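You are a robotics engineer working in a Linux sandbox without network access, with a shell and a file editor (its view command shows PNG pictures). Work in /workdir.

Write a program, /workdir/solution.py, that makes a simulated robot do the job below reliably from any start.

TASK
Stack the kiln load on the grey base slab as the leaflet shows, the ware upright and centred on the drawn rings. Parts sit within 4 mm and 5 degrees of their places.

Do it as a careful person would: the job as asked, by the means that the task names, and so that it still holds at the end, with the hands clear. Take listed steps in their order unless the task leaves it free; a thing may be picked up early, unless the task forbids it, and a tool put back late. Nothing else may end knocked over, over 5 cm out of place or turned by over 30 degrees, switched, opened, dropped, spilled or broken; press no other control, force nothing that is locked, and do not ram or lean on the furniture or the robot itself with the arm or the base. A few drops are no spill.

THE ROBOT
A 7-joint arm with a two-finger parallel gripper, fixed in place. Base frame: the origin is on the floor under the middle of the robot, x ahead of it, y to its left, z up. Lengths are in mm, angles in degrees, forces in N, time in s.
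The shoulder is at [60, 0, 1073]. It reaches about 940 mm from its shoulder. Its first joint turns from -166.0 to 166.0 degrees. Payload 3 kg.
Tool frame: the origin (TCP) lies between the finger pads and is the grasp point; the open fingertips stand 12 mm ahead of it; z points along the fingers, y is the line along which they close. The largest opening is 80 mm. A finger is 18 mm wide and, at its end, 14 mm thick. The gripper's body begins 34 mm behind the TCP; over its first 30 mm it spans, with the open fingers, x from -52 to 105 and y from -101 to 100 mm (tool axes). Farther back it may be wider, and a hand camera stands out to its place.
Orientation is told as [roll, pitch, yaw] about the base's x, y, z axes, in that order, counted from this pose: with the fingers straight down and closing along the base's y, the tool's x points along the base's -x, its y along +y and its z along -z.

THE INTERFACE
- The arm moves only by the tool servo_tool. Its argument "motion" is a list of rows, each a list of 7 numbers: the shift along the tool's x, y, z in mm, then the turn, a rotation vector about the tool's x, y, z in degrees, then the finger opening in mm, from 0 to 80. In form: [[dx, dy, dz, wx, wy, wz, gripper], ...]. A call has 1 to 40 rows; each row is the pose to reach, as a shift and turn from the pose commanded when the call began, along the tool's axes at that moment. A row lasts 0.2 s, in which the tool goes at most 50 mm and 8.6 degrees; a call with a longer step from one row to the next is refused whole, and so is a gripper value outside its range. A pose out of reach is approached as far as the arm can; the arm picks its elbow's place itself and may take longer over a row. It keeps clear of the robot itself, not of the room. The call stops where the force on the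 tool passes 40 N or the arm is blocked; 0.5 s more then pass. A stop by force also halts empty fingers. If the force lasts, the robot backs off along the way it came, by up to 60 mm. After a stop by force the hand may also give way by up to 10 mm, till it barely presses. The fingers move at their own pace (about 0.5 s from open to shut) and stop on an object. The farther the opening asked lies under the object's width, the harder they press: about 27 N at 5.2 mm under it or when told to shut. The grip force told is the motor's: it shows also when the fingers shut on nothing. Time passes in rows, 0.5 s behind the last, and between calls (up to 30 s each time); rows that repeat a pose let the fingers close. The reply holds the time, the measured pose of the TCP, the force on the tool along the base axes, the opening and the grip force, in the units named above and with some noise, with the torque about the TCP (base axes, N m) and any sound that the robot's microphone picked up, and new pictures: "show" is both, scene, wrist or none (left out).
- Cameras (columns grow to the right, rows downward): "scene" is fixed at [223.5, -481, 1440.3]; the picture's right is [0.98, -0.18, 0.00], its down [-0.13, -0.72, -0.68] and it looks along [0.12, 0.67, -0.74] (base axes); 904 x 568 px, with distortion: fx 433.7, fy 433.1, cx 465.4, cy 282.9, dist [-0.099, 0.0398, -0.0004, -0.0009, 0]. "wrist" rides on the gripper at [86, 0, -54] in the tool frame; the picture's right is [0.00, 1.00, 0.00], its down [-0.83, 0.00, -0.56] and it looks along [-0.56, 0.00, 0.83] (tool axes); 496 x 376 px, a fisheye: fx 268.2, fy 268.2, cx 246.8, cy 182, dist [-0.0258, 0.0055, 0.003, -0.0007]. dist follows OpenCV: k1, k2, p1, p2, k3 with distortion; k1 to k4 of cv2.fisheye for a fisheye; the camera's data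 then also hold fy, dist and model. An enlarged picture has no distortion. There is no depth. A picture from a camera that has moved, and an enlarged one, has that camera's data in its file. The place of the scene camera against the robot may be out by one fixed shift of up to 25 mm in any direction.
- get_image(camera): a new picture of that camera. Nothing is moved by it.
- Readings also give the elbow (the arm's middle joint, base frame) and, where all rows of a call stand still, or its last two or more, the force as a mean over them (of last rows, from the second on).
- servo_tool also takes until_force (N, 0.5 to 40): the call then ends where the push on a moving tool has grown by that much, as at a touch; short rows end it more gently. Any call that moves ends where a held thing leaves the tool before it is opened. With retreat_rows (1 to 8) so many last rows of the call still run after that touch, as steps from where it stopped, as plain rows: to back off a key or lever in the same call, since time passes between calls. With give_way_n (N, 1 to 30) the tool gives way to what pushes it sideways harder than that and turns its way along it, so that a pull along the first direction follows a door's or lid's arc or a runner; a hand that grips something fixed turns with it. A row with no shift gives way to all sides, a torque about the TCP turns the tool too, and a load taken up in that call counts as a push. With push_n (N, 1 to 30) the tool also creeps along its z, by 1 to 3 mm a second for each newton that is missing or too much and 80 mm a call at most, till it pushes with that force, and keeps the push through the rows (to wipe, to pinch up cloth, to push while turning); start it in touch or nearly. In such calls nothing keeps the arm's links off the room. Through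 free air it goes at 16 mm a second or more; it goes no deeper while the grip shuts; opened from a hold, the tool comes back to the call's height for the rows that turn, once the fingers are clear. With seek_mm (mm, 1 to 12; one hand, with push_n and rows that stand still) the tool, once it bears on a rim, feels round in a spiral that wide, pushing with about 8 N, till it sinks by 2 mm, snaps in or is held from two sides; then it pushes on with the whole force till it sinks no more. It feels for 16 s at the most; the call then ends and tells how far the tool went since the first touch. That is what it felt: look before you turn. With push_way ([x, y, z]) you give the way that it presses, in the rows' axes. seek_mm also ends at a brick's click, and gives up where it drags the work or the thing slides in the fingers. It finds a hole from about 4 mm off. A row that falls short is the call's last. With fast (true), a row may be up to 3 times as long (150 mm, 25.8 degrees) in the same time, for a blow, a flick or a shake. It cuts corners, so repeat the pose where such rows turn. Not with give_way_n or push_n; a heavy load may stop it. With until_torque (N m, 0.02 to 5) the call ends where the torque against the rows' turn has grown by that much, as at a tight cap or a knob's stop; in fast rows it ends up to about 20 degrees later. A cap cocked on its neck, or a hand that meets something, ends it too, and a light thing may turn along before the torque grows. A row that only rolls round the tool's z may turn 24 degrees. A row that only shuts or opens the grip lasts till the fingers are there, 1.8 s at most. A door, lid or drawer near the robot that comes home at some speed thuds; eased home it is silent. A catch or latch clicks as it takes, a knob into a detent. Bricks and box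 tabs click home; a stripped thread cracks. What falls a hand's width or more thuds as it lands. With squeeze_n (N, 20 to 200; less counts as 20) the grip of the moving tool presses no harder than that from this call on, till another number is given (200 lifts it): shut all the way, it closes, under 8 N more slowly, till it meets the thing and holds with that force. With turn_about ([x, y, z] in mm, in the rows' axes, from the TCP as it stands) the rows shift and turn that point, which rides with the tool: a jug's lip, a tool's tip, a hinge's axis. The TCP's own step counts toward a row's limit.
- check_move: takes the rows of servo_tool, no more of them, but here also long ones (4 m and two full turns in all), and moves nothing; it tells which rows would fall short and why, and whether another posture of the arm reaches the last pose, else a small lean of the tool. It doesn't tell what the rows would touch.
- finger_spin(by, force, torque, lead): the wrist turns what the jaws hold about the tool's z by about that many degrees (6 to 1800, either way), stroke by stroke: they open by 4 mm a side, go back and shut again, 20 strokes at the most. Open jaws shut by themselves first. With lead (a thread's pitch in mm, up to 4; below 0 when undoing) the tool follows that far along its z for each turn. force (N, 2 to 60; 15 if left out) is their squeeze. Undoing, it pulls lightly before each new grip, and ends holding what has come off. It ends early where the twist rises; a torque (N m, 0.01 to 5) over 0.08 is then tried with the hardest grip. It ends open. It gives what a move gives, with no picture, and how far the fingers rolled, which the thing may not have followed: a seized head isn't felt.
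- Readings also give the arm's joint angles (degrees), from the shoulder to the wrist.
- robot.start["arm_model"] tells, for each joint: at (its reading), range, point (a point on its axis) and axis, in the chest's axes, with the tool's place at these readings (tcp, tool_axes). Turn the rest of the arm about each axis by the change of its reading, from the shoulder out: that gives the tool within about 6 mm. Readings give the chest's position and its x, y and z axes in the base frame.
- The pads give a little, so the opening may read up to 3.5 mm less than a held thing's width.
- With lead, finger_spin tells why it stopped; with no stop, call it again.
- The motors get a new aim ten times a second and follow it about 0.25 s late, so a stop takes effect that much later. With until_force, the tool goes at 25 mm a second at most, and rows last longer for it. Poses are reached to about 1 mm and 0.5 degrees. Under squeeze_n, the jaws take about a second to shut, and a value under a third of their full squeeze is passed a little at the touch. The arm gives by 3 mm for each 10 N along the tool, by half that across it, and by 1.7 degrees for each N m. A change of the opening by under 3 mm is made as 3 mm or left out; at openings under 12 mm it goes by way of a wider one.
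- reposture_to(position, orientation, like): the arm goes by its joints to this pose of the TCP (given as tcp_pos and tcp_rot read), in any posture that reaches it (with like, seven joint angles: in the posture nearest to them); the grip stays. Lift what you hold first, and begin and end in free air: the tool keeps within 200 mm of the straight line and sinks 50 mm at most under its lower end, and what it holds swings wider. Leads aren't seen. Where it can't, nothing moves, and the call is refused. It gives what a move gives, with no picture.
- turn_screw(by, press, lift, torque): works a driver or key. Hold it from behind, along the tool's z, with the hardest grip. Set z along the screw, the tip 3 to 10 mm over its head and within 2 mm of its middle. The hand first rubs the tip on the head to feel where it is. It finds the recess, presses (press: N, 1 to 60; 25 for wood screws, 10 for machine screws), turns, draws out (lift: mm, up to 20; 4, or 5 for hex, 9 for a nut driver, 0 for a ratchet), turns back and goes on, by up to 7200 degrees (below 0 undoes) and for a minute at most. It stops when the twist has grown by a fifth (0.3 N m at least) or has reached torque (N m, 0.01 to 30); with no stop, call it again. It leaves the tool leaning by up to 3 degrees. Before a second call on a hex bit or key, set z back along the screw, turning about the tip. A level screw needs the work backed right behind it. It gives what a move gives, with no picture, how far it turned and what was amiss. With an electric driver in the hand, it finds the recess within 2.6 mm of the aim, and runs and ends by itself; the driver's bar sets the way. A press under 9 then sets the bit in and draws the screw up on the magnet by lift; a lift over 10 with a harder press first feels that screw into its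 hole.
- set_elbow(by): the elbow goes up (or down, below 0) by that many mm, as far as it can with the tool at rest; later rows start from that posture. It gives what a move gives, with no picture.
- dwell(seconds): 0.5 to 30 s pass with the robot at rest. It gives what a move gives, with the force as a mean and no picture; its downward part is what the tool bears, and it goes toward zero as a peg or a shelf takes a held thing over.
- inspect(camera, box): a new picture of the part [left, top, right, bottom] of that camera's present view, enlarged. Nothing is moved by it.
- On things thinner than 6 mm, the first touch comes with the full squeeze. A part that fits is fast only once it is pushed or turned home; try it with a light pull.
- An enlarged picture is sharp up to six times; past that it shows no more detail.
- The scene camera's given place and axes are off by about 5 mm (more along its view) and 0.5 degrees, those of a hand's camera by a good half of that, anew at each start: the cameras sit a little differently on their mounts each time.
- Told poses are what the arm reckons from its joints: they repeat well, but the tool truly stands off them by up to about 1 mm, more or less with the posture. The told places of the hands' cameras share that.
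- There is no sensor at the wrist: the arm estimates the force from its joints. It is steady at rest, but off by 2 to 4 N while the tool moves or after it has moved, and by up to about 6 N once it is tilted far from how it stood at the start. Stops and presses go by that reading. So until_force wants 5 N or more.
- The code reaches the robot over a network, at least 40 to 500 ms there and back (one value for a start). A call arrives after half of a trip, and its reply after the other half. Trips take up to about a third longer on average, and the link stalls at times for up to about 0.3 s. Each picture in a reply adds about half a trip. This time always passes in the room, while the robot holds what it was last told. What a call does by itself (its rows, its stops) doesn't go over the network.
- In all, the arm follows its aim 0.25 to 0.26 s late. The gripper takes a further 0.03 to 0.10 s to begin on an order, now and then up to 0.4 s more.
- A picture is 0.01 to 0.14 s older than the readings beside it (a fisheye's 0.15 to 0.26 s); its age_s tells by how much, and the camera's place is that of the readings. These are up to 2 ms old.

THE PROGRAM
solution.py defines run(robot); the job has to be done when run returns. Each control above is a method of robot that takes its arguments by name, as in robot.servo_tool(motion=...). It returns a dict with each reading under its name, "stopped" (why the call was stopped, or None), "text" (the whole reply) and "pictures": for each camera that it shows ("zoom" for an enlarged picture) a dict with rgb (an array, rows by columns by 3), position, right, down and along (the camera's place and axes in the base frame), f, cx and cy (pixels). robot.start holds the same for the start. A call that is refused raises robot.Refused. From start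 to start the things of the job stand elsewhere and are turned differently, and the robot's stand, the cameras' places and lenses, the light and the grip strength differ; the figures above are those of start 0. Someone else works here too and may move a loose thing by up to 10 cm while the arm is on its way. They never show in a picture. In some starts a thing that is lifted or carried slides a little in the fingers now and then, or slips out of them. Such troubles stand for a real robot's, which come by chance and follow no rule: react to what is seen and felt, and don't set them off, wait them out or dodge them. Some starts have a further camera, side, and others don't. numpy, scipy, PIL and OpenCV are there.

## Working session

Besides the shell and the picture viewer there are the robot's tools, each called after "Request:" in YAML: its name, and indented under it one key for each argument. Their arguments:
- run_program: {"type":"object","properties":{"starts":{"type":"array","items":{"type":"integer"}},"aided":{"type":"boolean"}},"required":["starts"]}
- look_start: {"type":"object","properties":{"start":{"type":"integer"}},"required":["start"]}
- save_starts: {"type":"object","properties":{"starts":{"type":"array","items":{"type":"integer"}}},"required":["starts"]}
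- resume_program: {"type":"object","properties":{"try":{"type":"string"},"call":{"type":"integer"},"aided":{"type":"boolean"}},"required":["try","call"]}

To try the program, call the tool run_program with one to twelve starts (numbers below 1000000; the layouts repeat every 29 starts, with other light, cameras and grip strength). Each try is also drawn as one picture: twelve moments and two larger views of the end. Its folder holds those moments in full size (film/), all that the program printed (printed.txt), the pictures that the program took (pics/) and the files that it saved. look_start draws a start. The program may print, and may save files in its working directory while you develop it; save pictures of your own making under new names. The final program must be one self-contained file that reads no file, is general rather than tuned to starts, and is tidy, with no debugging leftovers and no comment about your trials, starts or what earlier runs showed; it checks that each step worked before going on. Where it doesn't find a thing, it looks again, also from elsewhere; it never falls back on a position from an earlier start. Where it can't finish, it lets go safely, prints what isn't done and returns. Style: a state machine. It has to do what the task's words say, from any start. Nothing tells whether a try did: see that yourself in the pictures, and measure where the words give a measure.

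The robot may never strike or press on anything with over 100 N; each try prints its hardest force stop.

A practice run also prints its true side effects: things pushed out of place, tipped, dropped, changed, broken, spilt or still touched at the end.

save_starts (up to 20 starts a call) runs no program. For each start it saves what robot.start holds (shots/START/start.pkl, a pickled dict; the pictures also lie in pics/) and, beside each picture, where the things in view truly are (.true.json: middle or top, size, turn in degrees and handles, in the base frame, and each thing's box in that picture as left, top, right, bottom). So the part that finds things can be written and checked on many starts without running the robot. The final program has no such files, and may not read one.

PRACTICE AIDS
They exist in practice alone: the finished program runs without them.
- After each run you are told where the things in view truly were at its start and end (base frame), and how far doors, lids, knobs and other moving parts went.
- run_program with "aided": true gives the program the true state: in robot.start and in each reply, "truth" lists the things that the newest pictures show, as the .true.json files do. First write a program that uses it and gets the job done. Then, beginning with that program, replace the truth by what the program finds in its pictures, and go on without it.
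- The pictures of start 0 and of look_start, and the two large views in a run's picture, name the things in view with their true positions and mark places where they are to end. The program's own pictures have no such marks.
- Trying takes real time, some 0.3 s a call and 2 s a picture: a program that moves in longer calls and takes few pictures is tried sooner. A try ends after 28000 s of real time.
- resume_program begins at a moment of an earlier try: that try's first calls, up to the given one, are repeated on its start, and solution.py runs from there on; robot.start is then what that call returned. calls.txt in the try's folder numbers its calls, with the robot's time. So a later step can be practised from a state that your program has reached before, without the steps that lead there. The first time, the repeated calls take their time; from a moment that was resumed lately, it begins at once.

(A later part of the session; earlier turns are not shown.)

```bash
cd /workdir; ls; wc -l src/*.py; cat src/a_geometry.py src/b_parts.py src/b_steps.py
```

```text
dev
pics
runs
shots
solution.py
src
start0
  105 src/a_geometry.py
  247 src/b_parts.py
   34 src/b_steps.py
  243 src/c_vision.py
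  121 src/d_finding.py
  148 src/e_arm.py
   90 src/f_room.py
  139 src/g_planning.py
  331 src/h_job.py
 1458 total
import contextlib
import functools
import heapq
import itertools
from collections import Counter
from dataclasses import dataclass

import cv2
import numpy as np
from scipy import ndimage
from scipy.optimize import least_squares
from scipy.spatial import ConvexHull
from scipy.spatial.transform import Rotation

# ---------------------------------------------------------------- geometry
# Poses are 4x4 matrices, lengths are mm, angles are degrees.

UP = np.array([0.0, 0.0, 1.0])
inv = np.linalg.inv
norm = np.linalg.norm


def shift(x=0.0, y=0.0, z=0.0):
    pose = np.eye(4)
    pose[:3, 3] = x, y, z
    return pose


def turn(x=0.0, y=0.0, z=0.0):
    """The pose of a rotation vector."""
    pose = np.eye(4)
    pose[:3, :3] = Rotation.from_rotvec([x, y, z], degrees=True).as_matrix()
    return pose


def turn_vector(pose):
    return Rotation.from_matrix(pose[..., :3, :3]).as_rotvec(degrees=True)


def apply(pose, points):
    return np.asarray(points) @ np.swapaxes(pose[..., :3, :3], -1, -2) + pose[..., None, :3, 3]


def spot(pose, point):
    return pose[..., :3, :3] @ np.asarray(point, float) + pose[..., :3, 3]


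def unit(vectors):
    return vectors / np.maximum(norm(vectors, axis=-1, keepdims=True), 1e-9)


def angle(a, b):
    return np.degrees(np.arccos(np.clip(np.sum(unit(a) * unit(b), -1), -1, 1)))


def wrap(degrees):
    return (degrees + 180) % 360 - 180


def heading(pose):
    return np.degrees(np.arctan2(pose[1, 0], pose[0, 0]))


def tilt(pose):
    return angle(pose[..., :3, 2], UP)


def swing(a, b):
    """The shortest rotation vector that takes direction a to direction b."""
    return unit(np.cross(a, b)) * angle(a, b)


def nudged(pose, step, about):
    """The pose, turned by step[3:] about a point and shifted by step[:3]."""
    return shift(*(about + step[:3])) @ turn(*step[3:]) @ shift(*-about) @ pose


def difference(a, b, shape=None):
    """The distance and the angle between two poses; a round part's spin about its axis does not count."""
    if shape and not shape.has_front:
        return norm(a[:3, 3] - b[:3, 3]), angle(a[:3, 2], b[:3, 2])
    return norm(a[:3, 3] - b[:3, 3]), norm(turn_vector(inv(a) @ b))


def grid(*axes):
    return np.stack(np.meshgrid(*axes, indexing="ij"), -1).reshape(-1, len(axes)).astype(float)


def circle(x, y, z, radius, count):
    """Points of a level circle and their tangents."""
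    a = np.arange(count) * 2 * np.pi / count
    radial = np.stack([np.cos(a), np.sin(a), 0 * a], 1)
    return radial * radius + [x, y, z], np.cross(UP, radial)


def line(start, end, spacing):
    """Points along a line, short of its ends, and their tangents."""
    start, end = np.array(start, float), np.array(end, float)
    count = max(1, int(round(norm(end - start) / spacing)))
    share = (np.arange(count)[:, None] + 0.5) / count
    return start + share * (end - start), np.tile(unit(end - start), (count, 1))


def joined(curves):
    return tuple(np.concatenate(part) for part in zip(*curves))


# ---------------------------------------------------------------- solids


class Block:
    """A box between two corners, or the upright cylinder within that box."""

    def __init__(self, low, high, frame=np.eye(4), cylinder=False):
        low, high = np.minimum(low, high), np.maximum(low, high)
        self.pose = frame @ shift(*(low + high) / 2)
        self.half = (high - low) / 2
        self.radius = norm(self.half)
        self.cylinder = cylinder

    def at(self, pose):
        return Block(-self.half, self.half, pose @ self.pose, self.cylinder)

    def distance(self, points):
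        """Signed distance of points from the surface."""
        local = (points - self.pose[:3, 3]) @ self.pose[:3, :3]
        x, y, z = (np.abs(local[..., k]) for k in range(3))
        if self.cylinder:
            x = np.hypot(x, y)
            y = np.full_like(x, -1e3)
        x, y, z = x - self.half[0], y - self.half[1], z - self.half[2]
        outside = np.sqrt(np.maximum(x, 0) ** 2 + np.maximum(y, 0) ** 2 + np.maximum(z, 0) ** 2)
        return outside + np.minimum(np.maximum(np.maximum(x, y), z), 0)

    def hides(self, eye, points):
        """Which of the points lie behind the block, seen from the eye."""
        start = spot(inv(self.pose), eye)
        ray = (points - eye) @ self.pose[:3, :3] + 1e-9
        a, b = (-self.half - start) / ray, (self.half - start) / ray
        enter, leave = np.minimum(a, b).max(1), np.maximum(a, b).min(1)
        if self.cylinder:
            speed = (ray[:, :2] ** 2).sum(1)
            nearest = -(ray[:, :2] @ start[:2]) / speed
            inside = nearest ** 2 - (start[:2] @ start[:2] - self.half[0] ** 2) / speed
            span = np.sqrt(np.maximum(inside, 0))
            enter, leave = np.maximum(enter, nearest - span), np.minimum(leave, nearest + span)
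        return (enter < leave) & (enter < 0.995) & (leave > 0)

    def edges(self, spacing):
        steps = [np.linspace(-h, h, int(np.ceil(2 * h / spacing)) + 1) for h in self.half]
        points = grid(*steps)
        return apply(self.pose, points[np.isclose(np.abs(points), self.half).sum(1) >= 2])


def cylinder(radius, low, high, x=0.0, y=0.0):
    return Block([x - radius, y - radius, low], [x + radius, y + radius, high], cylinder=True)


# ---------------------------------------------------------------- the parts


class Turned:
    """A round part. Its origin is the middle of its foot.

    profile: (radius, height) from the middle of the foot round the outside and back to the axis
    creases: the corners of the profile that show as lines
    holds:   (height of the pads' touch, how far that lies ahead of the TCP, width), the best first
    bulk:    (radius, from, to) of the cylinders that enclose it
    """

    has_front = False
    azimuths = np.arange(0, 360, 10)
    finger_room = 13

    def __init__(self, name, profile, creases, holds, bulk, fragile=True):
        self.name, self.creases, self.fragile = name, creases, fragile
        self.holds = [(UP * height, depth, width) for height, depth, width in holds]
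        self.profile = np.array(profile, float)
        self.along = unit(np.diff(self.profile, axis=0))
        self.outward = self.along[:, ::-1] * [1, -1]
        self.blocks = [cylinder(*each) for each in bulk]
        self.radius, self.height = self.profile[:, 0].max(), max(each[2] for each in bulk)
        self.middle = UP * self.height / 2
        self.section = np.zeros((1000, 320), np.uint8)
        cv2.fillPoly(self.section, [np.int32(self.profile * 10)], 1)
        self.section = cv2.erode(self.section, np.ones((7, 7)))
        outside = self.profile[1:self.profile[:, 1].argmax() + 1]
        rows = np.vstack([line(a, b, 6)[0] for a, b in zip(outside, outside[1:])] + [outside[[0, -1]]])
        self.skin = np.vstack([circle(0, 0, z, r, int(r * 0.7) + 4)[0] for r, z in rows])
        self.core = ((self.skin - self.middle) * 0.75 + self.middle)[::3]
        self.plain = self

    def lines(self, eye):
        """Points and tangents of the outline and of the creases that face the eye."""
        radial, tangents = circle(0, 0, 0, 1, 48)
        facing = (self.outward[:, :1] * (radial @ eye - self.profile[:-1, :1])
                  + self.outward[:, 1:] * (eye[2] - self.profile[:-1, 1:])) > 0
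        curves = []
        for k, (r, z) in enumerate(self.profile[1:-1], 1):
            shown = facing[k - 1] | facing[k] if k in self.creases else facing[k - 1] ^ facing[k]
            shown[1::2] &= r > 9
            curves.append((radial[shown] * r + UP * z, tangents[shown]))
        for (out, up), low, high in zip(self.outward, self.profile, self.profile[1:]):
            grazing = (out * low[0] + up * (low[1] - eye[2])) / max(out * norm(eye[:2]), 1e-9)
            if out > 0 and abs(grazing) < 1:
                for side in np.arctan2(eye[1], eye[0]) + np.arccos(grazing) * np.array([-1, 1]):
                    ray = np.array([np.cos(side), np.sin(side), 0])
                    curves.append(line(ray * low[0] + UP * low[1], ray * high[0] + UP * high[1], 2.5))
        return joined(curves)

    def contour(self, eye):
        """The lines that the part itself does not hide: points, tangents, and which are drawn."""
        points, tangents = self.lines(eye)
        rays = points[:, None] + unit(eye - points)[:, None] * np.arange(1.0, 60, 1.5)[:, None]
        r = np.clip(np.hypot(rays[..., 0], rays[..., 1]) * 10, 0, 319).astype(int)
        z = np.clip(rays[..., 2] * 10, 0, 999).astype(int)
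        free = ~self.section[z, r].any(1)
        return points[free], tangents[free], np.zeros(free.sum(), bool)


class ConePack(Turned):
    """A round pad with a pink, a white and a blue cone in a row along its x."""

    has_front = True
    FOOT = np.array([[-4.4, 2.6, 15], [0.5, -5.0, 15], [5.6, 2.6, 15]])
    TIP = np.array([[3.6, 0.3, 50], [4.7, -1.5, 50], [5.8, 0.3, 50]])
    ROW = np.array([[-11.0, 0, 0], [0, 0, 0], [11, 0, 0]])

    def __init__(self):
        profile = [(0, 0), (20.8, 0), (20.6, 12.4), (19, 15), (0, 15)]
        super().__init__("cone pack", profile, [], [(10.5, 8.5, 41.5), (11.5, 9, 41.5)], [(21, 0, 15), (14, 15, 50)])
        self.plain = Turned(self.name, profile, [], [], [(21, 0, 50)])
        self.ribs = joined([line(a + step, b + step, 5) for step in self.ROW for a, b in zip(self.FOOT, self.TIP)])
        self.cones = line(self.FOOT.mean(0), self.TIP.mean(0), 3)[0][1:-2] + self.ROW[:, None]
        self.faces = np.array([ConvexHull(np.vstack([self.FOOT, self.TIP]) + step).equations for step in self.ROW])
        self.core = np.vstack([circle(0, 0, z, 16, 14)[0] for z in (4, 11)])
        self.skin = np.vstack([self.skin, self.ribs[0], self.TIP.mean(0) + self.ROW])

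    def lines(self, eye):
        points, tangents = joined([super().lines(eye), self.ribs])
        heights = self.faces[..., :3] @ points.T + self.faces[..., 3:] + 0.2
        slopes = self.faces[..., :3] @ (eye - points).T + 1e-9
        enter = np.where(slopes < 0, -heights / slopes, 0).max(1)
        leave = np.where(slopes > 0, -heights / slopes, 1).min(1)
        free = (enter > leave).all(0)
        return points[free], tangents[free]


RINGS = {"left": (-63.0, 42.0), "right": (63.0, 42.0), "front": (0.0, -47.0)}
PEGS = {"back": (0.0, 56.0), "left": (-75.0, -56.0), "right": (75.0, -56.0)}
RING_RADIUS = 23.55
PEG_HEIGHT = 10.0
SLOT_MIDDLES = np.array([[-29.0, 0, 0], [29.0, 0, 0]])


class Plate:
    """The slab or a shelf. Its origin is the middle of its top, x to the right, y to the back."""

    has_front = True
    fragile = False
    middle = np.zeros(3)
    # By the bridge between the slots, or between a slot and the end of the shelf.
    holds = [(np.array([x, 0, -5.5]), 6, width) for x, width in ((0, 34), (-68, 54), (68, 54))]
    azimuths = np.array([90, 270])
    finger_room = 9

    def __init__(self, name, length, depth, thickness, slotted):
        self.name, self.thickness = name, thickness
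        self.radius = np.hypot(length, depth) / 2
        self.blocks = [Block([-length / 2, -depth / 2, -thickness], [length / 2, depth / 2, 0])]
        self.skin = self.blocks[0].edges(12)
        self.core = grid([-60, -50, 0, 50, 60], [-12, -6, 6], [0])
        rings = [circle(x, y, 0, RING_RADIUS, 48) for x, y in RINGS.values()]
        cuts = self.rectangle(0, length, depth, 2) if slotted else []
        if slotted:
            cuts += [circle(x, y, 0, 7.3, 16) for x, y in PEGS.values()]
            cuts += [side for x in SLOT_MIDDLES[:, 0] for side in self.rectangle(x, 24, 40, 4)]
        self.points, self.tangents = joined(rings + cuts)
        self.drawn = np.arange(len(self.points)) < 48 * len(rings)

    @staticmethod
    def rectangle(x, length, depth, corner):
        a, b = length / 2, depth / 2
        return ([line([x - a + corner, y, 0], [x + a - corner, y, 0], 5) for y in (-b, b)]
                + [line([x + side, corner - b, 0], [x + side, b - corner, 0], 5) for side in (-a, a)])

    def contour(self, eye):
        return self.points, self.tangents, self.drawn


def prop(name, body):
    return Turned(name, [(0, 0), (12.5, 0), (12.5, body - 1), (11.7, body - 0.2), (6, body - 0.2),
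                         (6, body + 17.2), (4.1, body + 19.8), (0, body + 19.8)], [2, 6],
                  [(body - 10, 3, 25), (body - 20, 7, 25), (body + 10, 6, 12)],
                  [(12.5, 0, body), (6, body, body + 20)], fragile=False)


SLAB = Plate("base slab", 200, 160, 22, slotted=False)
SHELF = Plate("shelf", 190, 150, 11, slotted=True)
SHORT_PROP = prop("short prop", 50)
TALL_PROP = prop("tall prop", 75)
POT = Turned("pot", [(0, 0), (13.5, 0), (18.4, 4), (22, 9), (23.7, 14), (24, 19), (23.3, 24), (21.5, 29),
                     (18.8, 33.3), (17.5, 34.2), (16.1, 33.5), (20, 20), (12, 5), (0, 5)], [10],
             [(18, 3, 48), (18, 7, 48)], [(23, 0, 34)])
SAUCER = Turned("saucer", [(0, 0), (22.6, 0), (24, 2), (24, 11.8), (22, 12.6), (19.5, 11.8), (19.5, 4),
                           (0, 4)], [3, 5, 6], [(7, 7.5, 48), (8, 8.5, 48), (9.5, 9.5, 48)], [(24, 0, 13)])
BEAKER = Turned("beaker", [(0, 0), (16.8, 0), (17.3, 4), (18.9, 18), (21.2, 32), (22.1, 46), (22.6, 57.5),
                           (19.6, 57.5), (14, 4), (0, 4)], [6, 7], [(46, 3, 45), (48, 7, 45), (34, 7, 43)],
                [(19.5, 0, 25), (22.5, 25, 58)])
BOWL = Turned("bowl", [(0, 0), (17.4, 0), (21.8, 5), (25.3, 10), (26.8, 16), (27.7, 23.6), (25, 23.6),
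                       (23, 13), (16, 4), (0, 4)], [5, 6], [(18, 3, 55), (19, 7, 55)], [(27.5, 0, 24)])
CONE_PACK = ConePack()


class Thing:
    """A part in the room."""

    def __init__(self, shape, colour, pose):
        self.shape, self.colour, self.pose = shape, colour, pose

    @property
    def middle(self):
        return spot(self.pose, self.shape.middle)

    @property
    def blocks(self):
        return [block.at(self.pose) for block in self.shape.blocks]


# ---------------------------------------------------------------- the hand

FINGERTIP = 12
CAMERA_MOUNT = shift(86, 0, -53.5) @ turn(y=-34.2) @ turn(z=90)
HAND_BODY = [Block(low, high) for low, high in (
    ([-21, -102, -50], [21, 102, -34]), ([-26, -103, -70], [26, 103, -50]),
    ([-32, -104, -125], [32, 104, -70]), ([-53, -17, -86], [-20, 17, -44]))]
HAND_REST = [Block(low, high) for low, high in (
    ([72, -16, -90], [110, 16, -48]), ([25, -9, -105], [80, 9, -70]), ([-60, -60, -290], [60, 60, -125]))]


def fingers(opening):
    """The two pads first, then the shanks behind them."""
    steps = ((9, 0, 14, -6, 12), (10, 3, 21, -20, -6), (10.5, 6, 27, -34, -20))
    return [Block([-x, side * (opening / 2 + inner), back], [x, side * (opening / 2 + outer), front])
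            for x, inner, outer, back, front in steps for side in (-1, 1)]


@functools.cache
def hand(opening):
    """The blocks of the whole hand, and points on them."""
    blocks = fingers(opening) + HAND_BODY + HAND_REST
    return blocks, np.vstack([block.edges(6 if k < 2 else 25) for k, block in enumerate(blocks)])


# ---------------------------------------------------------------- the leaflet


@dataclass(eq=False)
class Step:
    """One part of the load: its place in the slab's frame, and the steps whose parts carry it."""
    name: str
    shape: object
    colour: str
    place: np.ndarray
    rests_on: tuple = ()
    thing: Thing = None
    tries: int = 0


def leaflet():
    """The steps in the leaflet's order. Within one picture, the low cone pack goes in before the beakers."""
    def step(where, shape, colour, xy, height, rests_on=()):
        return Step(f"{where} {shape.name}", shape, colour, shift(*xy, height), tuple(rests_on))

    short = [step(where, SHORT_PROP, "buff", xy, 0) for where, xy in PEGS.items()]
    pots = [step(colour, POT, colour, RINGS[where], 0)
            for where, colour in (("left", "blue"), ("right", "green"), ("front", "yellow"))]
    lower = step("lower", SHELF, "grey", (0, 0), 61, short)
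    tall = [step(where, TALL_PROP, "buff", xy, 61, [under]) for (where, xy), under in zip(PEGS.items(), short)]
    saucers = [step(where, SAUCER, "terracotta", RINGS[where], 61, [lower]) for where in ("left", "right")]
    beakers = [step(colour, BEAKER, colour, under.place[:2, 3], 65, [under])
               for colour, under in zip(("green", "blue"), saucers)]
    cones = step("front", CONE_PACK, "clay", RINGS["front"], 61, [lower])
    upper = step("upper", SHELF, "grey", (0, 0), 147, tall)
    bowl = step("yellow", BOWL, "yellow", RINGS["front"], 147, [upper])
    return [*short, *pots, lower, *tall, *saucers, cones, *beakers, upper, bowl]
```

```bash
cd /workdir; cat src/c_vision.py src/d_finding.py
```

```text
# ---------------------------------------------------------------- pictures

# From log colours to lightness, redness and yellowness.
OPPONENT = np.array([[1 / 3, 1 / 3, 1 / 3], [1, -1, 0], [0.5, 0.5, -1]], np.float32)
EDGE_WEIGHTS = np.array([1, 2.2, 1.6], np.float32)
FAINT_EDGE = 0.022
# Redness and yellowness of each surface against the grey of the slab, in light and in shade.
PAINTS = {"blue": ((-0.04, -0.22), (-0.12, -0.6)), "green": ((-0.07, 0.2), (-0.18, 0.75)),
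          "yellow": ((0.05, 0.38), (0.2, 0.9)), "terracotta": ((0.3, 0.4), (0.52, 0.65)),
          "buff": ((0.02, 0.11), (0.16, 0.42)), "clay": ((0.09, 0.11), (0.14, 0.2)),
          "wood": ((0.16, 0.24), (0.28, 0.52)), "grey": ((-0.1, -0.14), (0.03, 0.03))}


def sample(image, pixels):
    flat = np.float32(pixels.reshape(-1, 2))
    padded = np.zeros((len(flat) // 1024 + 1, 1024, 2), np.float32)
    padded.reshape(-1, 2)[:len(flat)] = flat
    values = cv2.remap(image, padded, None, cv2.INTER_LINEAR, borderMode=cv2.BORDER_REPLICATE)
    return values.reshape(-1, *image.shape[2:])[:len(flat)].reshape(pixels.shape[:-1] + image.shape[2:])


def project(lens, camera, points):
    """Pixels of points for a plain or a fisheye lens."""
    local = (points - camera[:3, 3]) @ camera[:3, :3]
    if lens.get("model") == "fisheye":
        off_axis = np.hypot(local[..., 0], local[..., 1]) + 1e-9
        theta = np.minimum(np.arctan2(off_axis, local[..., 2]), 1.6)
        scale = theta * np.polyval([*lens["dist"][::-1], 1], theta ** 2) / off_axis
    else:
        scale = 1 / np.maximum(local[..., 2], 1e-3)
    return local[..., :2] * scale[..., None] * [lens["f"], lens.get("fy", lens["f"])] + [lens["cx"], lens["cy"]]


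class View:
    """A picture of the hand camera, with the pose and the opening of the hand that took it."""

    def __init__(self, picture, tool, opening, mount, grey):
        self.lens = {key: value for key, value in picture.items() if key != "rgb"}
        self.tool, self.grey = tool, grey
        self.camera = tool @ mount
        self.eye = self.camera[:3, 3]
        self.size = np.array(picture["rgb"].shape[1::-1])
        self.hand = [block.at(tool) for block in fingers(opening) + HAND_BODY[:1]]
        self.colours = cv2.GaussianBlur(np.log(picture["rgb"].astype(np.float32) + 10) @ OPPONENT.T, (0, 0), 0.8)
        dy, dx = np.gradient(self.colours * EDGE_WEIGHTS, axis=(0, 1))
        xx, yy, xy = (dx * dx).sum(2), (dy * dy).sum(2), (dx * dy).sum(2)
        self.grain = np.dstack([xx - yy, 2 * xy]) / (xx + yy + FAINT_EDGE ** 2)[..., None]

    def paints(self):
        """For each paint, a picture of how likely it is that a pixel shows it."""
        tint, likeness = self.colours[..., 1:] - self.grey, {}
        for paint, ends in PAINTS.items():
            lit, shaded = np.float32(ends)
            share = np.clip((tint - lit) @ (shaded - lit) / np.square(shaded - lit).sum(), 0, 1)
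            likeness[paint] = 1 / (np.square(tint - lit - share[..., None] * (shaded - lit)).sum(2) + 0.03 ** 2)
        best = np.max(list(likeness.values()), 0)
        return {paint: like / best for paint, like in likeness.items()}

    def project(self, points):
        return project(self.lens, self.camera, points)

    def pixels_per_mm(self, point):
        return self.lens["f"] / norm(point - self.eye)

    def sees(self, points, screens=()):
        pixels = self.project(points)
        seen = ((pixels > 3) & (pixels < self.size - 4)).all(1)
        if self.lens.get("model") == "fisheye":
            seen &= norm(pixels - self.size / 2, axis=1) < 0.55 * self.size[0]
        if seen.any():
            blocks, middle = (*self.hand, *screens), points.mean(0)
            ray, places = middle - self.eye, np.array([block.pose[:3, 3] for block in blocks]) - self.eye
            aside = norm(places - np.clip(places @ ray / (ray @ ray), 0, 1)[:, None] * ray, axis=1)
            for block, gap in zip(blocks, aside - norm(points - middle, axis=1).max()):
                if gap < block.radius:
                    seen &= ~block.hides(self.eye, points)
        return seen

    def shows_well(self, points, screens):
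        return self.pixels_per_mm(points.mean(0)) > 0.75 and self.sees(points, screens).mean() > 0.9

    def trace(self, shape, pose, screens=()):
        """The visible contour of a part: points, their pixels, normals in the picture, which are drawn."""
        points, tangents, drawn = shape.contour(spot(inv(pose), self.eye))
        points, tangents = apply(pose, points), tangents @ pose[:3, :3].T
        seen = self.sees(points, screens)
        points, tangents = points[seen], tangents[seen]
        pixels = self.project(points)
        along = unit(self.project(points + 0.1 * tangents) - pixels)
        return points, pixels, along[:, ::-1] * [1, -1], drawn[seen]

    def nearest_edges(self, pixels, normals, drawn, reach):
        """How far along each normal an edge or a drawn line lies, and how clear it is (0 to 1)."""
        steps = np.arange(-np.ceil(reach) - 2.5, np.ceil(reach) + 2.6, 0.5)
        cut = sample(self.colours, pixels[:, None] + steps[:, None] * normals[:, None]) * EDGE_WEIGHTS
        edge = norm(cut[:, 6:-2] - cut[:, 2:-6], axis=2) / 2
        ridge = (cut[:, :-8] + cut[:, 8:] - 2 * cut[:, 4:-4]) @ [0.25, -0.15, 0]
        strength = np.where(drawn[:, None], np.maximum(ridge, 0), edge)
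        steps = steps[4:-4]
        before, here, after = strength[:, :-2], strength[:, 1:-1], strength[:, 2:]
        merit = np.sqrt(here) * (here >= before) * (here > after) * np.exp(-0.5 * (steps[1:-1] / reach) ** 2)
        best = np.arange(len(pixels)), merit.argmax(1)
        before, here, after = before[best], here[best], after[best]
        fine = 0.25 * (before - after) / np.minimum(before - 2 * here + after, -1e-6)
        clear = (merit[best] > 0) * here ** 2 / (here ** 2 + FAINT_EDGE ** 2)
        return steps[1:-1][best[1]] + np.clip(fine, -0.25, 0.25), clear


# ---------------------------------------------------------------- fitting models to pictures

# How far a fit may stray from its first guess: shifts, then turns.
FREE = (20, 20, 20, 20, 20, 20)
LEVEL = (20, 20, 0.5, 0.1, 0.1, 20)
NO_OFFSET = np.zeros((1, 3))


def edge_match(shape, pose, views, screens=(), offsets=NO_OFFSET):
    """How well the contour lies on edges (1 at best), for each offset of the pose."""
    total, count = np.zeros(len(offsets)), 0
    for view in views:
        points, _, normals, _ = view.trace(shape, pose, screens)
        doubled = np.stack([normals[:, 0] ** 2 - normals[:, 1] ** 2, 2 * normals.prod(1)], 1)
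        total += (sample(view.grain, view.project(points + offsets[:, None])) * doubled).sum((1, 2))
        count += len(points)
    return total / max(count, 30)


def paint_match(shape, paint, pose, views, screens=(), offsets=NO_OFFSET):
    """How much of the part shows its paint (1 at best), for each offset of the pose."""
    total, count, core = np.zeros(len(offsets)), 0, apply(pose, shape.core)
    for view in views:
        points = core[view.sees(core, screens)]
        total += sample(view.paints[paint], view.project(points + offsets[:, None])).sum(1)
        count += len(points)
    return total / max(count, len(core) / 4)


def refine(shape, pose, views, reaches=(3, 2, 1.2, 0.8), spread=FREE, frame=np.eye(4), screens=()):
    """Pull the contour onto the edges that lie within each reach in turn; spread is in frame's axes."""
    axes = np.kron(np.eye(2), frame[:3, :3])
    stiffness = axes @ np.diag(1 / np.square(spread)) @ axes.T
    strayed = np.zeros(6)
    for reach in reaches:
        middle = spot(pose, shape.middle)
        rows, gaps, weights = [], [], []
        for view in views:
            points, pixels, normals, drawn = view.trace(shape, pose, screens)
            scale = view.pixels_per_mm(middle)
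            gap, clear = view.nearest_edges(pixels, normals, drawn, max(reach * scale, 1.5))
            slope = ((view.project(points[:, None] + 0.1 * np.eye(3)) - pixels[:, None])
                     * normals[:, None]).sum(2) * 10
            rows.append(np.hstack([slope, np.radians(np.cross(points - middle, slope))]) / scale)
            gaps.append(gap / scale)
            weights.append(clear * min(1.0, scale / 2) ** 2)
        rows, gaps, weights = np.vstack(rows), np.concatenate(gaps), np.concatenate(weights)
        step = np.zeros(6)
        for _ in range(4):
            trust = weights / (1 + ((gaps - rows @ step) / (0.45 * reach)) ** 2)
            step = np.linalg.solve(rows.T * trust @ rows + stiffness,
                                   rows.T * trust @ gaps - stiffness @ strayed)
        pose, strayed = nudged(pose, step, middle), strayed + step
    return pose


def ring_votes(view, height):
    """A plan of the level plane at this height that is bright at the middles of drawn rings."""
    ray = view.camera[:3, :3] @ [*(view.size / 2 - [view.lens["cx"], view.lens["cy"]]) / view.lens["f"], 1]
    corner = view.eye + ray * (height - view.eye[2]) / ray[2] - [340, 340, 0]
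    cells = corner + grid(np.arange(0, 680, 1.5), np.arange(0, 680, 1.5), [0])
    side = int(np.sqrt(len(cells)))
    pixels = view.project(cells)
    plan = sample(view.colours, pixels).reshape(side, side, 3) @ np.float32([-1, 1.5, 0])
    ridges = np.clip(plan - cv2.medianBlur(plan, 5), -0.03, 0.06)
    ridges *= ((pixels > 0) & (pixels < view.size - 1)).all(1).reshape(side, side)
    radius = norm(grid(np.arange(-19, 20), np.arange(-19, 20)), axis=1).reshape(39, 39) * 1.5 - RING_RADIUS
    band, surround = np.exp(-0.5 * radius ** 2), np.exp(-0.5 * (radius / 2.5) ** 2)
    return cv2.filter2D(ridges, -1, np.float32(band / band.sum() - surround / surround.sum())), corner


def find_plates(view, heights):
    """The slab and the shelves in a view, by their three rings, as (shape, pose)."""
    pattern = np.array(list(RINGS.values()))
    guesses = []
    for height in heights:
        votes, corner = ring_votes(view, height)
        peaks = np.argwhere((votes == ndimage.maximum_filter(votes, 13)) & (votes > 0.002))
        peaks = peaks[np.argsort(-votes[tuple(peaks.T)])[:14]]
        for picks in itertools.permutations(peaks, 3):
            rings = corner[:2] + 1.5 * np.array(picks)
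            if abs(norm(rings[1] - rings[0]) - norm(pattern[1] - pattern[0])) < 4:
                pose = turn(z=np.degrees(np.arctan2(*(rings[1] - rings[0])[::-1])))
                pose[:3, 3] = *(rings - pattern @ pose[:2, :2].T).mean(0), height
                if np.abs(pattern @ pose[:2, :2].T + pose[:2, 3] - rings).max() < 3:
                    guesses.append((min(votes[tuple(pick)] for pick in picks), pose))
    plates = []
    for _, pose in sorted(guesses, key=lambda guess: -guess[0]):
        if all(norm(pose[:2, 3] - other[:2, 3]) > 100 for _, other in plates):
            pose = refine(SLAB, pose, [view], (3, 2, 1.5), (20, 20, 20, 0.1, 0.1, 20))
            if rings_seen(pose, [view]) > 0.4:
                slots, bridge = (sample(view.colours, view.project(apply(pose, points)))[:, 0]
                                 for points in (SLOT_MIDDLES, SLAB.core))
                plates.append((SHELF if slots.max() < np.median(bridge) - 0.3 else SLAB, pose))
    return plates


def rings_seen(pose, views, screens=()):
    """The share of a plate's rings that shows where the pose puts it."""
    found = []
    for view in views:
        _, pixels, normals, drawn = view.trace(SLAB, pose, screens)
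        near = max(0.8, 0.7 * view.pixels_per_mm(pose[:3, 3]))
        gap, clear = view.nearest_edges(pixels, normals, drawn, 3 * near)
        found += list((np.abs(gap) < near) & (clear > 0.15))
    return np.sum(found) / max(len(found), 40)


def calibrate(views, slab):
    """The slab's pose and the camera's mount that agree best with views from several sides."""
    slabs = [slab] * len(views)
    for reaches in ((5, 3, 2), (1.5, 0.8)):
        slabs = [refine(SLAB, pose, [view], reaches, (20, 20, 20, 0.3, 0.3, 20)) for pose, view in zip(slabs, views)]
    sights = []
    for pose, view in zip(slabs, views):
        if rings_seen(pose, [view]) > 0.4:
            points, pixels, normals, drawn = view.trace(SLAB, pose)
            gap, clear = view.nearest_edges(pixels, normals, drawn, 2)
            sights.append((view, apply(inv(pose), points), pixels + gap[:, None] * normals, normals * clear[:, None]))
    if len(sights) < 3:
        return None

    def unpack(x):
        return shift(*x[:3]) @ slab @ turn(z=x[3]), CAMERA_MOUNT @ shift(*x[4:7]) @ turn(*x[7:])

    def misfit(x):
        pose, mount = unpack(x)
        gaps = [((project(view.lens, view.tool @ mount, apply(pose, points)) - pixels) * normals).sum(1)
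                for view, points, pixels, normals in sights]
        return np.concatenate(gaps + [np.tile(x[4:] / [3, 3, 3, 0.5, 0.5, 0.5], 30)])

    return unpack(least_squares(misfit, np.zeros(10), loss="soft_l1").x)


# ---------------------------------------------------------------- finding loose parts

UPRIGHT = [np.eye(4)]
LEANING = [turn(z=toward) @ turn(y=lean) for lean in (22, 42) for toward in range(0, 360, 45)]
FALLEN = [turn(z=toward) @ turn(y=90) for toward in range(0, 360, 15)] + [turn(y=180)]
TILE = 24
CERTAIN, LIKELY = 1.62, 1.3


def floor_height(floors, points):
    """The height of the highest floor under each point."""
    heights = np.full(points.shape[:-1], min(floor.pose[2, 3] + floor.half[2] for floor in floors))
    for floor in floors:
        local = np.abs((points[..., :2] - floor.pose[:2, 3]) @ floor.pose[:2, :2])
        over = (local[..., 0] < floor.half[0]) & (local[..., 1] < floor.half[1])
        heights = np.where(over, np.maximum(heights, floor.pose[2, 3] + floor.half[2]), heights)
    return heights


def cone_contrast(poses, views, screens):
    """For poses of the cone pack, how clearly the pink cone is redder than the blue one; 1 at best."""
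    contrasts = [np.zeros(len(poses))]
    for view in views:
        if view.sees(apply(poses[0], CONE_PACK.cones[1]), screens).all():
            pink, blue = (sample(view.colours, view.project(apply(poses, cone))).mean(1) for cone in CONE_PACK.cones[::2])
            contrasts.append(np.clip((pink - blue) @ [0, 2.5, 1.5], -1, 1))
    return np.sum(contrasts, 0) / max(len(contrasts) - 1, 1)


def match(shape, paint, pose, views, screens=()):
    """How well contour and paint agree with the pictures; 2 at best."""
    painted = paint_match(shape, paint, pose, views, screens)[0]
    if shape is CONE_PACK:
        painted = 0.5 * painted + 0.6 * cone_contrast(pose[None], views, screens)[0]
    return edge_match(shape, pose, views, screens)[0] + painted


def face_front(pose, views, screens=()):
    """The cone pack's pose, turned about its axis so that the cones stand as pictured."""
    poses = pose @ np.array([turn(z=a) for a in range(0, 360, 6)])
    contrast = cone_contrast(poses, views, screens)
    likeliest = np.argsort(-contrast)[:12]
    return poses[max(likeliest, key=lambda k: contrast[k] / 3 + edge_match(CONE_PACK, poses[k], views, screens)[0])]


def painted_tiles(views, paints, cells, screens):
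    """For each paint, the middles of the tiles in which the views agree that it shows."""
    seen = np.array([view.sees(cells, screens) for view in views])
    pixels = [view.project(cells) for view in views]
    for paint in paints:
        shown = np.array([sample(cv2.blur(view.paints[paint], (7, 7)), each) for view, each in zip(views, pixels)])
        hits = cells[(shown * seen).sum(0) > 0.65 * np.maximum(seen.sum(0), 1)]
        yield paint, np.unique(np.round(hits[:, :2] / TILE), axis=0) * TILE


def best_in_tile(shape, paint, tile, attitude, views, floors):
    """The score and the pose of the part's likeliest resting place within a tile."""
    pose = shift(*tile) @ attitude @ shift(*-(shape.middle if tilt(attitude) > 60 else UP * 8))
    hull = apply(pose, shape.skin[::2])
    for step in (8, 2):
        offsets = grid(*[np.arange(-TILE / 2, TILE / 2 + 1, step)] * 2, [0])
        offsets[:, 2] = (floor_height(floors, hull + offsets[:, None]) - hull[:, 2]).max(1)
        base, offsets = shift(*offsets.mean(0)) @ pose, offsets - offsets.mean(0)
        scores = paint_match(shape, paint, base, views, (), offsets)
        if scores.max() < 0.6:
            return 0, pose
    scores += edge_match(shape.plain, base, views, (), offsets)
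    return scores.max(), shift(*offsets[scores.argmax()]) @ base


def doubt(shape, pose, floors):
    """How unlikely a pose is: parts mostly stand upright, and they neither float nor sink in."""
    hull = apply(pose, shape.skin)
    return tilt(pose) / 900 + max(abs((hull[:, 2] - floor_height(floors, hull)).min()) - 3, 0) / 30


def settled(pose, floors):
    """A nearly upright pose made quite upright, and set on the floor if it is just at it."""
    if tilt(pose) > 9:
        return pose
    pose = nudged(pose, np.r_[0, 0, 0, swing(pose[:3, 2], UP)], spot(pose, UP * 15))
    gap = pose[2, 3] - floor_height(floors, pose[:3, 3])
    return shift(z=-gap) @ pose if abs(gap) < 3 else pose


def find_loose(views, wanted, cells, floors, screens, thorough):
    """The things of the wanted (shape, paint) kinds near the cells; if thorough, fallen and faint ones too."""
    guesses = []
    cells = cells * [1, 1, 0] + UP * (floor_height(floors, cells) + 9)[:, None]
    for paint, tiles in painted_tiles(views, {paint for _, paint in wanted}, cells, screens):
        for tile in tiles:
            ground = np.array([*tile, floor_height(floors, tile)])
            watching = [view for view in views if view.sees(ground + UP * [[0], [30]]).any()]
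            at_edge = np.ptp(floor_height(floors, circle(*ground, TILE, 8)[0])) > 0
            attitudes = UPRIGHT + LEANING * bool(thorough or at_edge) + FALLEN * thorough
            for shape, attitude in itertools.product({kind for kind, colour in wanted if colour == paint}, attitudes):
                score, pose = best_in_tile(shape, paint, tile, attitude, watching, floors)
                if score > 1:
                    guesses.append((score - tilt(pose) / 900, shape, paint, pose))
    tried, fits = [], []
    for _, shape, paint, pose in sorted(guesses, key=lambda guess: -guess[0]):
        middle = spot(pose, shape.middle)
        if sum(kind is shape and norm(other - middle) < 30 for kind, other in tried) < 5:
            tried.append((shape, middle))
            pose = refine(shape.plain, pose, views, (5, 3, 2, 1.2), screens=screens)
            if shape is CONE_PACK:
                pose = face_front(pose, views, screens)
            pose = refine(shape, pose, views, (2, 1.2, 0.8), screens=screens)
            fits.append((match(shape, paint, pose, views, screens) - doubt(shape, pose, floors),
                         Thing(shape, paint, pose)))
    found, wanted = [], list(wanted)
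    for score, thing in sorted(fits, key=lambda fit: -fit[0]):
        thing.score = score
        core = apply(thing.pose, thing.shape.core)
        apart = all(block.distance(core).min() > -1 for other in found for block in other.blocks)
        if score > (LIKELY if thorough else CERTAIN) and apart and (thing.shape, thing.colour) in wanted:
            wanted.remove((thing.shape, thing.colour))
            found.append(thing)
    return found
```

```bash
cd /workdir; cat src/e_arm.py src/f_room.py
```

```text
# ---------------------------------------------------------------- the arm

SHOULDER = np.array([60.0, 0.0, 1073.0])
UPPER_ARM, FOREARM, WRIST_OFFSET, HAND_LENGTH = 326.6, 392.8, 88.0, 207.0
LONGEST_STRETCH = 716.0
FINGERS_DOWN = turn(y=180)
SOFT_GRIP, FULL_GRIP = 20, 200


class Trouble(Exception):
    """A step did not go as planned."""


def posture(tools):
    """For tool poses, with the arm in one plane: the wrist's distance from the shoulder,
    the plane's roll from the vertical, the bend of the wrist and the twist of the last joint."""
    x, y, z = (tools[..., :3, k] for k in range(3))
    hub = tools[..., :3, 3] - HAND_LENGTH * z - SHOULDER
    offset = unit(hub - (hub * z).sum(-1, keepdims=True) * z)
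    wrist = hub - WRIST_OFFSET * offset
    stretch = norm(wrist, axis=-1)
    droop = np.arccos(np.clip((stretch ** 2 + FOREARM ** 2 - UPPER_ARM ** 2) / (2 * stretch * FOREARM), -1, 1))
    bend = np.degrees(np.arctan2((wrist * offset).sum(-1), (wrist * z).sum(-1)) - droop) - 12.1
    twist = np.degrees(np.arctan2((offset * y).sum(-1), -(offset * x).sum(-1)))
    return stretch, angle(np.cross(hub, z), np.cross(UP, hub)), bend, wrap(twist + 45) - 45


def strain(tools):
    """A cost of awkward postures, infinite for poses out of reach."""
    stretch, roll, bend, twist = posture(tools)
    cost = (np.maximum(stretch - 690, 0) / 8 + np.maximum(-bend, 0) / 12 + np.maximum(roll - 20, 0) / 15
            + np.maximum(np.abs(twist + 45) - 125, 0) / 15)
    possible = (stretch < LONGEST_STRETCH) & (stretch > 215) & (np.abs(twist + 45) < 155) & (roll < 100) & (bend > -27)
    return np.where(possible, cost, np.inf)


def bearing(point):
    return np.degrees(np.arctan2(point[1] - SHOULDER[1], point[0] - SHOULDER[0]))


def straight(start, end, step=45.0, turn_step=8.0):
    """Poses along a straight line after its start; the hand turns the way that its last joint allows."""
    leans, twists = [], []
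    for pose in (start, end):
        leans.append(swing(-UP, pose[:3, 2]))
        neutral = bearing(pose[:3, 3]) - posture(pose)[3]
        twists.append(neutral + wrap(heading(turn(*-leans[-1]) @ pose @ FINGERS_DOWN) - neutral))
    way, lean, twist = end[:3, 3] - start[:3, 3], leans[1] - leans[0], twists[1] - twists[0]
    count = int(max(norm(way) / step, (np.hypot(norm(lean), twist) * 1.05) / turn_step)) + 1
    return [shift(*(start[:3, 3] + share * way)) @ turn(*(leans[0] + share * lean))
            @ turn(z=twists[0] + share * twist) @ FINGERS_DOWN for share in np.arange(1, count + 1) / count]


def within_reach(pose):
    """The pose, drawn toward the shoulder as far as the arm needs."""
    for _ in range(3):
        excess = posture(pose)[0] - LONGEST_STRETCH
        if excess > 0:
            pose = shift(*unit((SHOULDER - pose[:3, 3]) * [1, 1, 0]) * (excess + 0.2)) @ pose
    return pose


class Arm:
    """The robot's controls in terms of poses in the base frame."""

    def __init__(self, robot):
        self.robot = robot
        self.lens = robot.start["pictures"]["wrist"]
        self.mount, self.grey = CAMERA_MOUNT, np.zeros(2)
        self.opening = 80.0
        self.note(robot.start)
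        self.aim = self.pose

    def note(self, reply):
        self.reply = reply
        self.gap = reply["finger_gap"]
        self.pose = shift(*reply["tcp_pos"])
        self.pose[:3, :3] = Rotation.from_euler("xyz", reply["tcp_rot"], degrees=True).as_matrix()
        self.pose = self.pose @ FINGERS_DOWN

    def rows(self, poses):
        steps = inv(self.aim) @ np.array(poses)
        return np.c_[steps[:, :3, 3], turn_vector(steps), np.full(len(steps), self.opening)].tolist()

    def follow(self, poses, **options):
        """Go through the poses. Tells why the arm stopped short, or None."""
        rows = []
        for a, b in zip([self.aim] + poses, poses):
            rows += straight(a, b, 49, 8.55)
        while rows:
            turned = np.maximum.accumulate(norm(turn_vector(inv(self.aim) @ np.array(rows[:40])), axis=1))
            count = int((turned < 170).sum())
            self.note(self.robot.servo_tool(motion=self.rows(rows[:count]), **options))
            self.aim, rows = rows[count - 1], rows[count:]
            error = inv(self.aim) @ self.pose
            if self.reply["stopped"] or norm(error[:3, 3]) > 8 or "out of reach" in self.reply["text"]:
                self.aim = self.pose
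                return self.reply["stopped"] or "out of reach"
        return None

    def go(self, poses, **options):
        """Go through the poses and come to rest at the last."""
        why = self.follow(poses + poses[-1:], **options)
        if why:
            raise Trouble(f"the arm stopped short ({why})")

    def set_fingers(self, opening, **options):
        self.opening = float(np.clip(opening, 0, 80))
        return self.follow([self.aim] * 2, **options)

    def lower(self, distance, force=7):
        """Go down, slowly toward the end, until something is touched. Tells whether it was."""
        left = [distance]
        while left[-1] > 0:
            left.append(left[-1] - np.clip(left[-1] / 8, 1, 4))
        poses = [shift(z=max(each, 0) - distance) @ self.aim for each in left[1:]]
        return bool(self.follow(poses, until_force=force))

    def can_reach(self, poses):
        route = [pose for a, b in zip([self.aim] + poses, poses) for pose in straight(a, b, 200, 40)]
        return "every row is in reach" in self.robot.check_move(motion=self.rows(route))["text"]

    def raise_elbow(self):
        """Undo the sideways drift of the elbow; the tool stays where it is."""
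        joints = self.reply["joint angles"]
        if abs(joints[2]) > 35:
            self.note(self.robot.set_elbow(by=200))
            self.aim = self.pose

    def view(self, picture):
        return View(picture, self.pose, self.gap, self.mount, self.grey)

    def wide_view(self):
        return self.view(self.robot.get_image(camera="wrist")["pictures"]["wrist"])

    def close_view(self, points, margin):
        """An enlarged picture round the points."""
        camera = self.pose @ self.mount
        size = np.array(self.lens["rgb"].shape[1::-1])
        pixels = project(self.lens, camera, np.atleast_2d(points))
        low, high = pixels.min(0), pixels.max(0)
        half = (high - low).max() / 2 + margin * self.lens["f"] / norm(np.atleast_2d(points).mean(0) - camera[:3, 3])
        half = np.clip(half, 42, size[1] / 2 - 1)
        middle = np.clip((low + high) / 2, half, size - half)
        box = [round(value) for value in (*(middle - half), *(middle + half))]
        return self.view(self.robot.inspect(camera="wrist", box=box)["pictures"]["zoom"])


# ---------------------------------------------------------------- clearance

# All in the frame of the slab, which is fixed to the board.
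BOARD_TOP, BENCH_TOP = -22.0, -34.0
BOARD = Block([-420, -210, BENCH_TOP], [420, 120, BOARD_TOP])
BENCH = Block([-1000, -260, BENCH_TOP - 40], [420, 500, BENCH_TOP])
LEAFLET_ZONE = Block([-340, 0, 0], [300, 200, 350], shift(0, 125, BENCH_TOP) @ turn(x=-19))
AISLE_ZONE = Block([-900, -800, -300], [-150, -380, 220])
UNSEEN_ZONE = Block([-560, -270, BENCH_TOP], [450, 130, BOARD_TOP + 100])
AMPLE = 22


class Room:
    """The bench and the things on it."""

    def __init__(self, slab):
        self.slab = slab
        self.things = []
        self.all_seen = self.felt = False

    def floors(self, without=()):
        """The surfaces that things can stand on."""
        return ([block.at(self.slab) for block in (BOARD, BENCH, *SLAB.blocks)]
                + [thing.blocks[0] for thing in self.things if thing.shape is SHELF and thing not in without])

    def ware(self, without=()):
        return [thing for thing in self.things if thing.shape is not SHELF and thing not in without]

    def screens(self, without=()):
        """The blocks that can hide something from the camera."""
        return ([block for thing in self.ware(without) for block in thing.blocks]
                + [Block(1 - floor.half, floor.half - 1, floor.pose) for floor in self.floors(without)])

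    def clearance(self, tools, blocks, skin, without, floor_factor):
        """For each tool pose, how near a body that rides on the tool comes to an obstacle.

        A gap to a floor counts floor_factor times."""
        zones = (LEAFLET_ZONE, AISLE_ZONE) if self.all_seen else (LEAFLET_ZONE, AISLE_ZONE, UNSEEN_ZONE)
        walls = [(floor, floor_factor) for floor in self.floors(without)] + [(zone.at(self.slab), 1) for zone in zones]
        points = np.vstack([apply(self.slab, circle(x, y, PEG_HEIGHT, 6, 6)[0]) for x, y in PEGS.values()]
                           + [apply(thing.pose, thing.shape.skin) for thing in self.ware(without)])
        gaps = np.full(len(tools), 40.0)
        for first in range(0, len(tools), 40):
            batch, gap = tools[first:first + 40], gaps[first:first + 40]
            moved = apply(batch, skin)
            low, high = moved.min((0, 1)) - 40, moved.max((0, 1)) + 40
            for wall, factor in walls:
                if wall.distance((low + high) / 2) < norm(high - low) / 2:
                    np.minimum(gap, wall.distance(moved).min(1) * factor, out=gap)
            near = apply(inv(batch), points[((points > low) & (points < high)).all(1)])
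            for block in blocks:
                np.minimum(gap, block.distance(near).min(1, initial=40), out=gap)
        return gaps

    def hand_clearance(self, tools, opening, without=(), floor_factor=1):
        return self.clearance(tools, *hand(round(opening)), without, floor_factor)

    def load_clearance(self, tools, thing, grip):
        blocks = [block.at(grip) for block in thing.shape.blocks]
        return self.clearance(tools, blocks, apply(grip, thing.shape.skin), (thing,), 1)

    def route(self, start, end, opening, thing=None, grip=None):
        """The lowest way up, across and down from one tool pose to another that keeps well clear."""
        def gaps(tools):
            gap = self.hand_clearance(tools, opening, (thing,))
            return np.minimum(gap, self.load_clearance(tools, thing, grip)) if thing else gap

        needed = gaps(np.array([start, end])) - 2
        for height in (-np.inf, *(min(start[2, 3], end[2, 3]) + np.arange(20, 400, 20))):
            corners = [start] + [shift(z=max(height - pose[2, 3], 0)) @ pose for pose in (start, end)] + [end]
            across = np.array([within_reach(pose) for pose in straight(*corners[1:3], 15, 5)])
            travel = norm(across[:, None, :3, 3] - np.array([start, end])[:, :3, 3], axis=2)
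            if (gaps(across) >= np.minimum((needed + 0.5 * travel).min(1), AMPLE)).all():
                return [within_reach(pose) for a, b in zip(corners, corners[1:]) if not np.allclose(a, b)
                        for pose in straight(a, b)][:-1] + [end]
        raise Trouble("there is no clear way")

    def viewpoint(self, target, distance, opening, yaw=0.0, lean=10.0):
        """The free tool pose nearest to the wish that has the target in the middle of the picture."""
        options = grid(np.arange(-180, 180, 15), np.arange(-10, 41, 10), distance + np.array([0, 40, 80, 160]))
        tools = np.array([shift(*target) @ turn(z=heading(self.slab) + 90 + a) @ turn(y=b) @ FINGERS_DOWN
                          @ shift(*-spot(CAMERA_MOUNT, UP * far)) for a, b, far in options])
        cost = (strain(tools) + np.abs(wrap(options[:, 0] - yaw)) / 20 + np.abs(options[:, 1] - lean) / 12
                + (options[:, 2] - distance) / 40)
        for tool in tools[np.argsort(cost)[:np.isfinite(cost).sum()]]:
            if self.hand_clearance(tool[None], opening)[0] > AMPLE:
                return tool
        raise Trouble("there is no place to look from")
```

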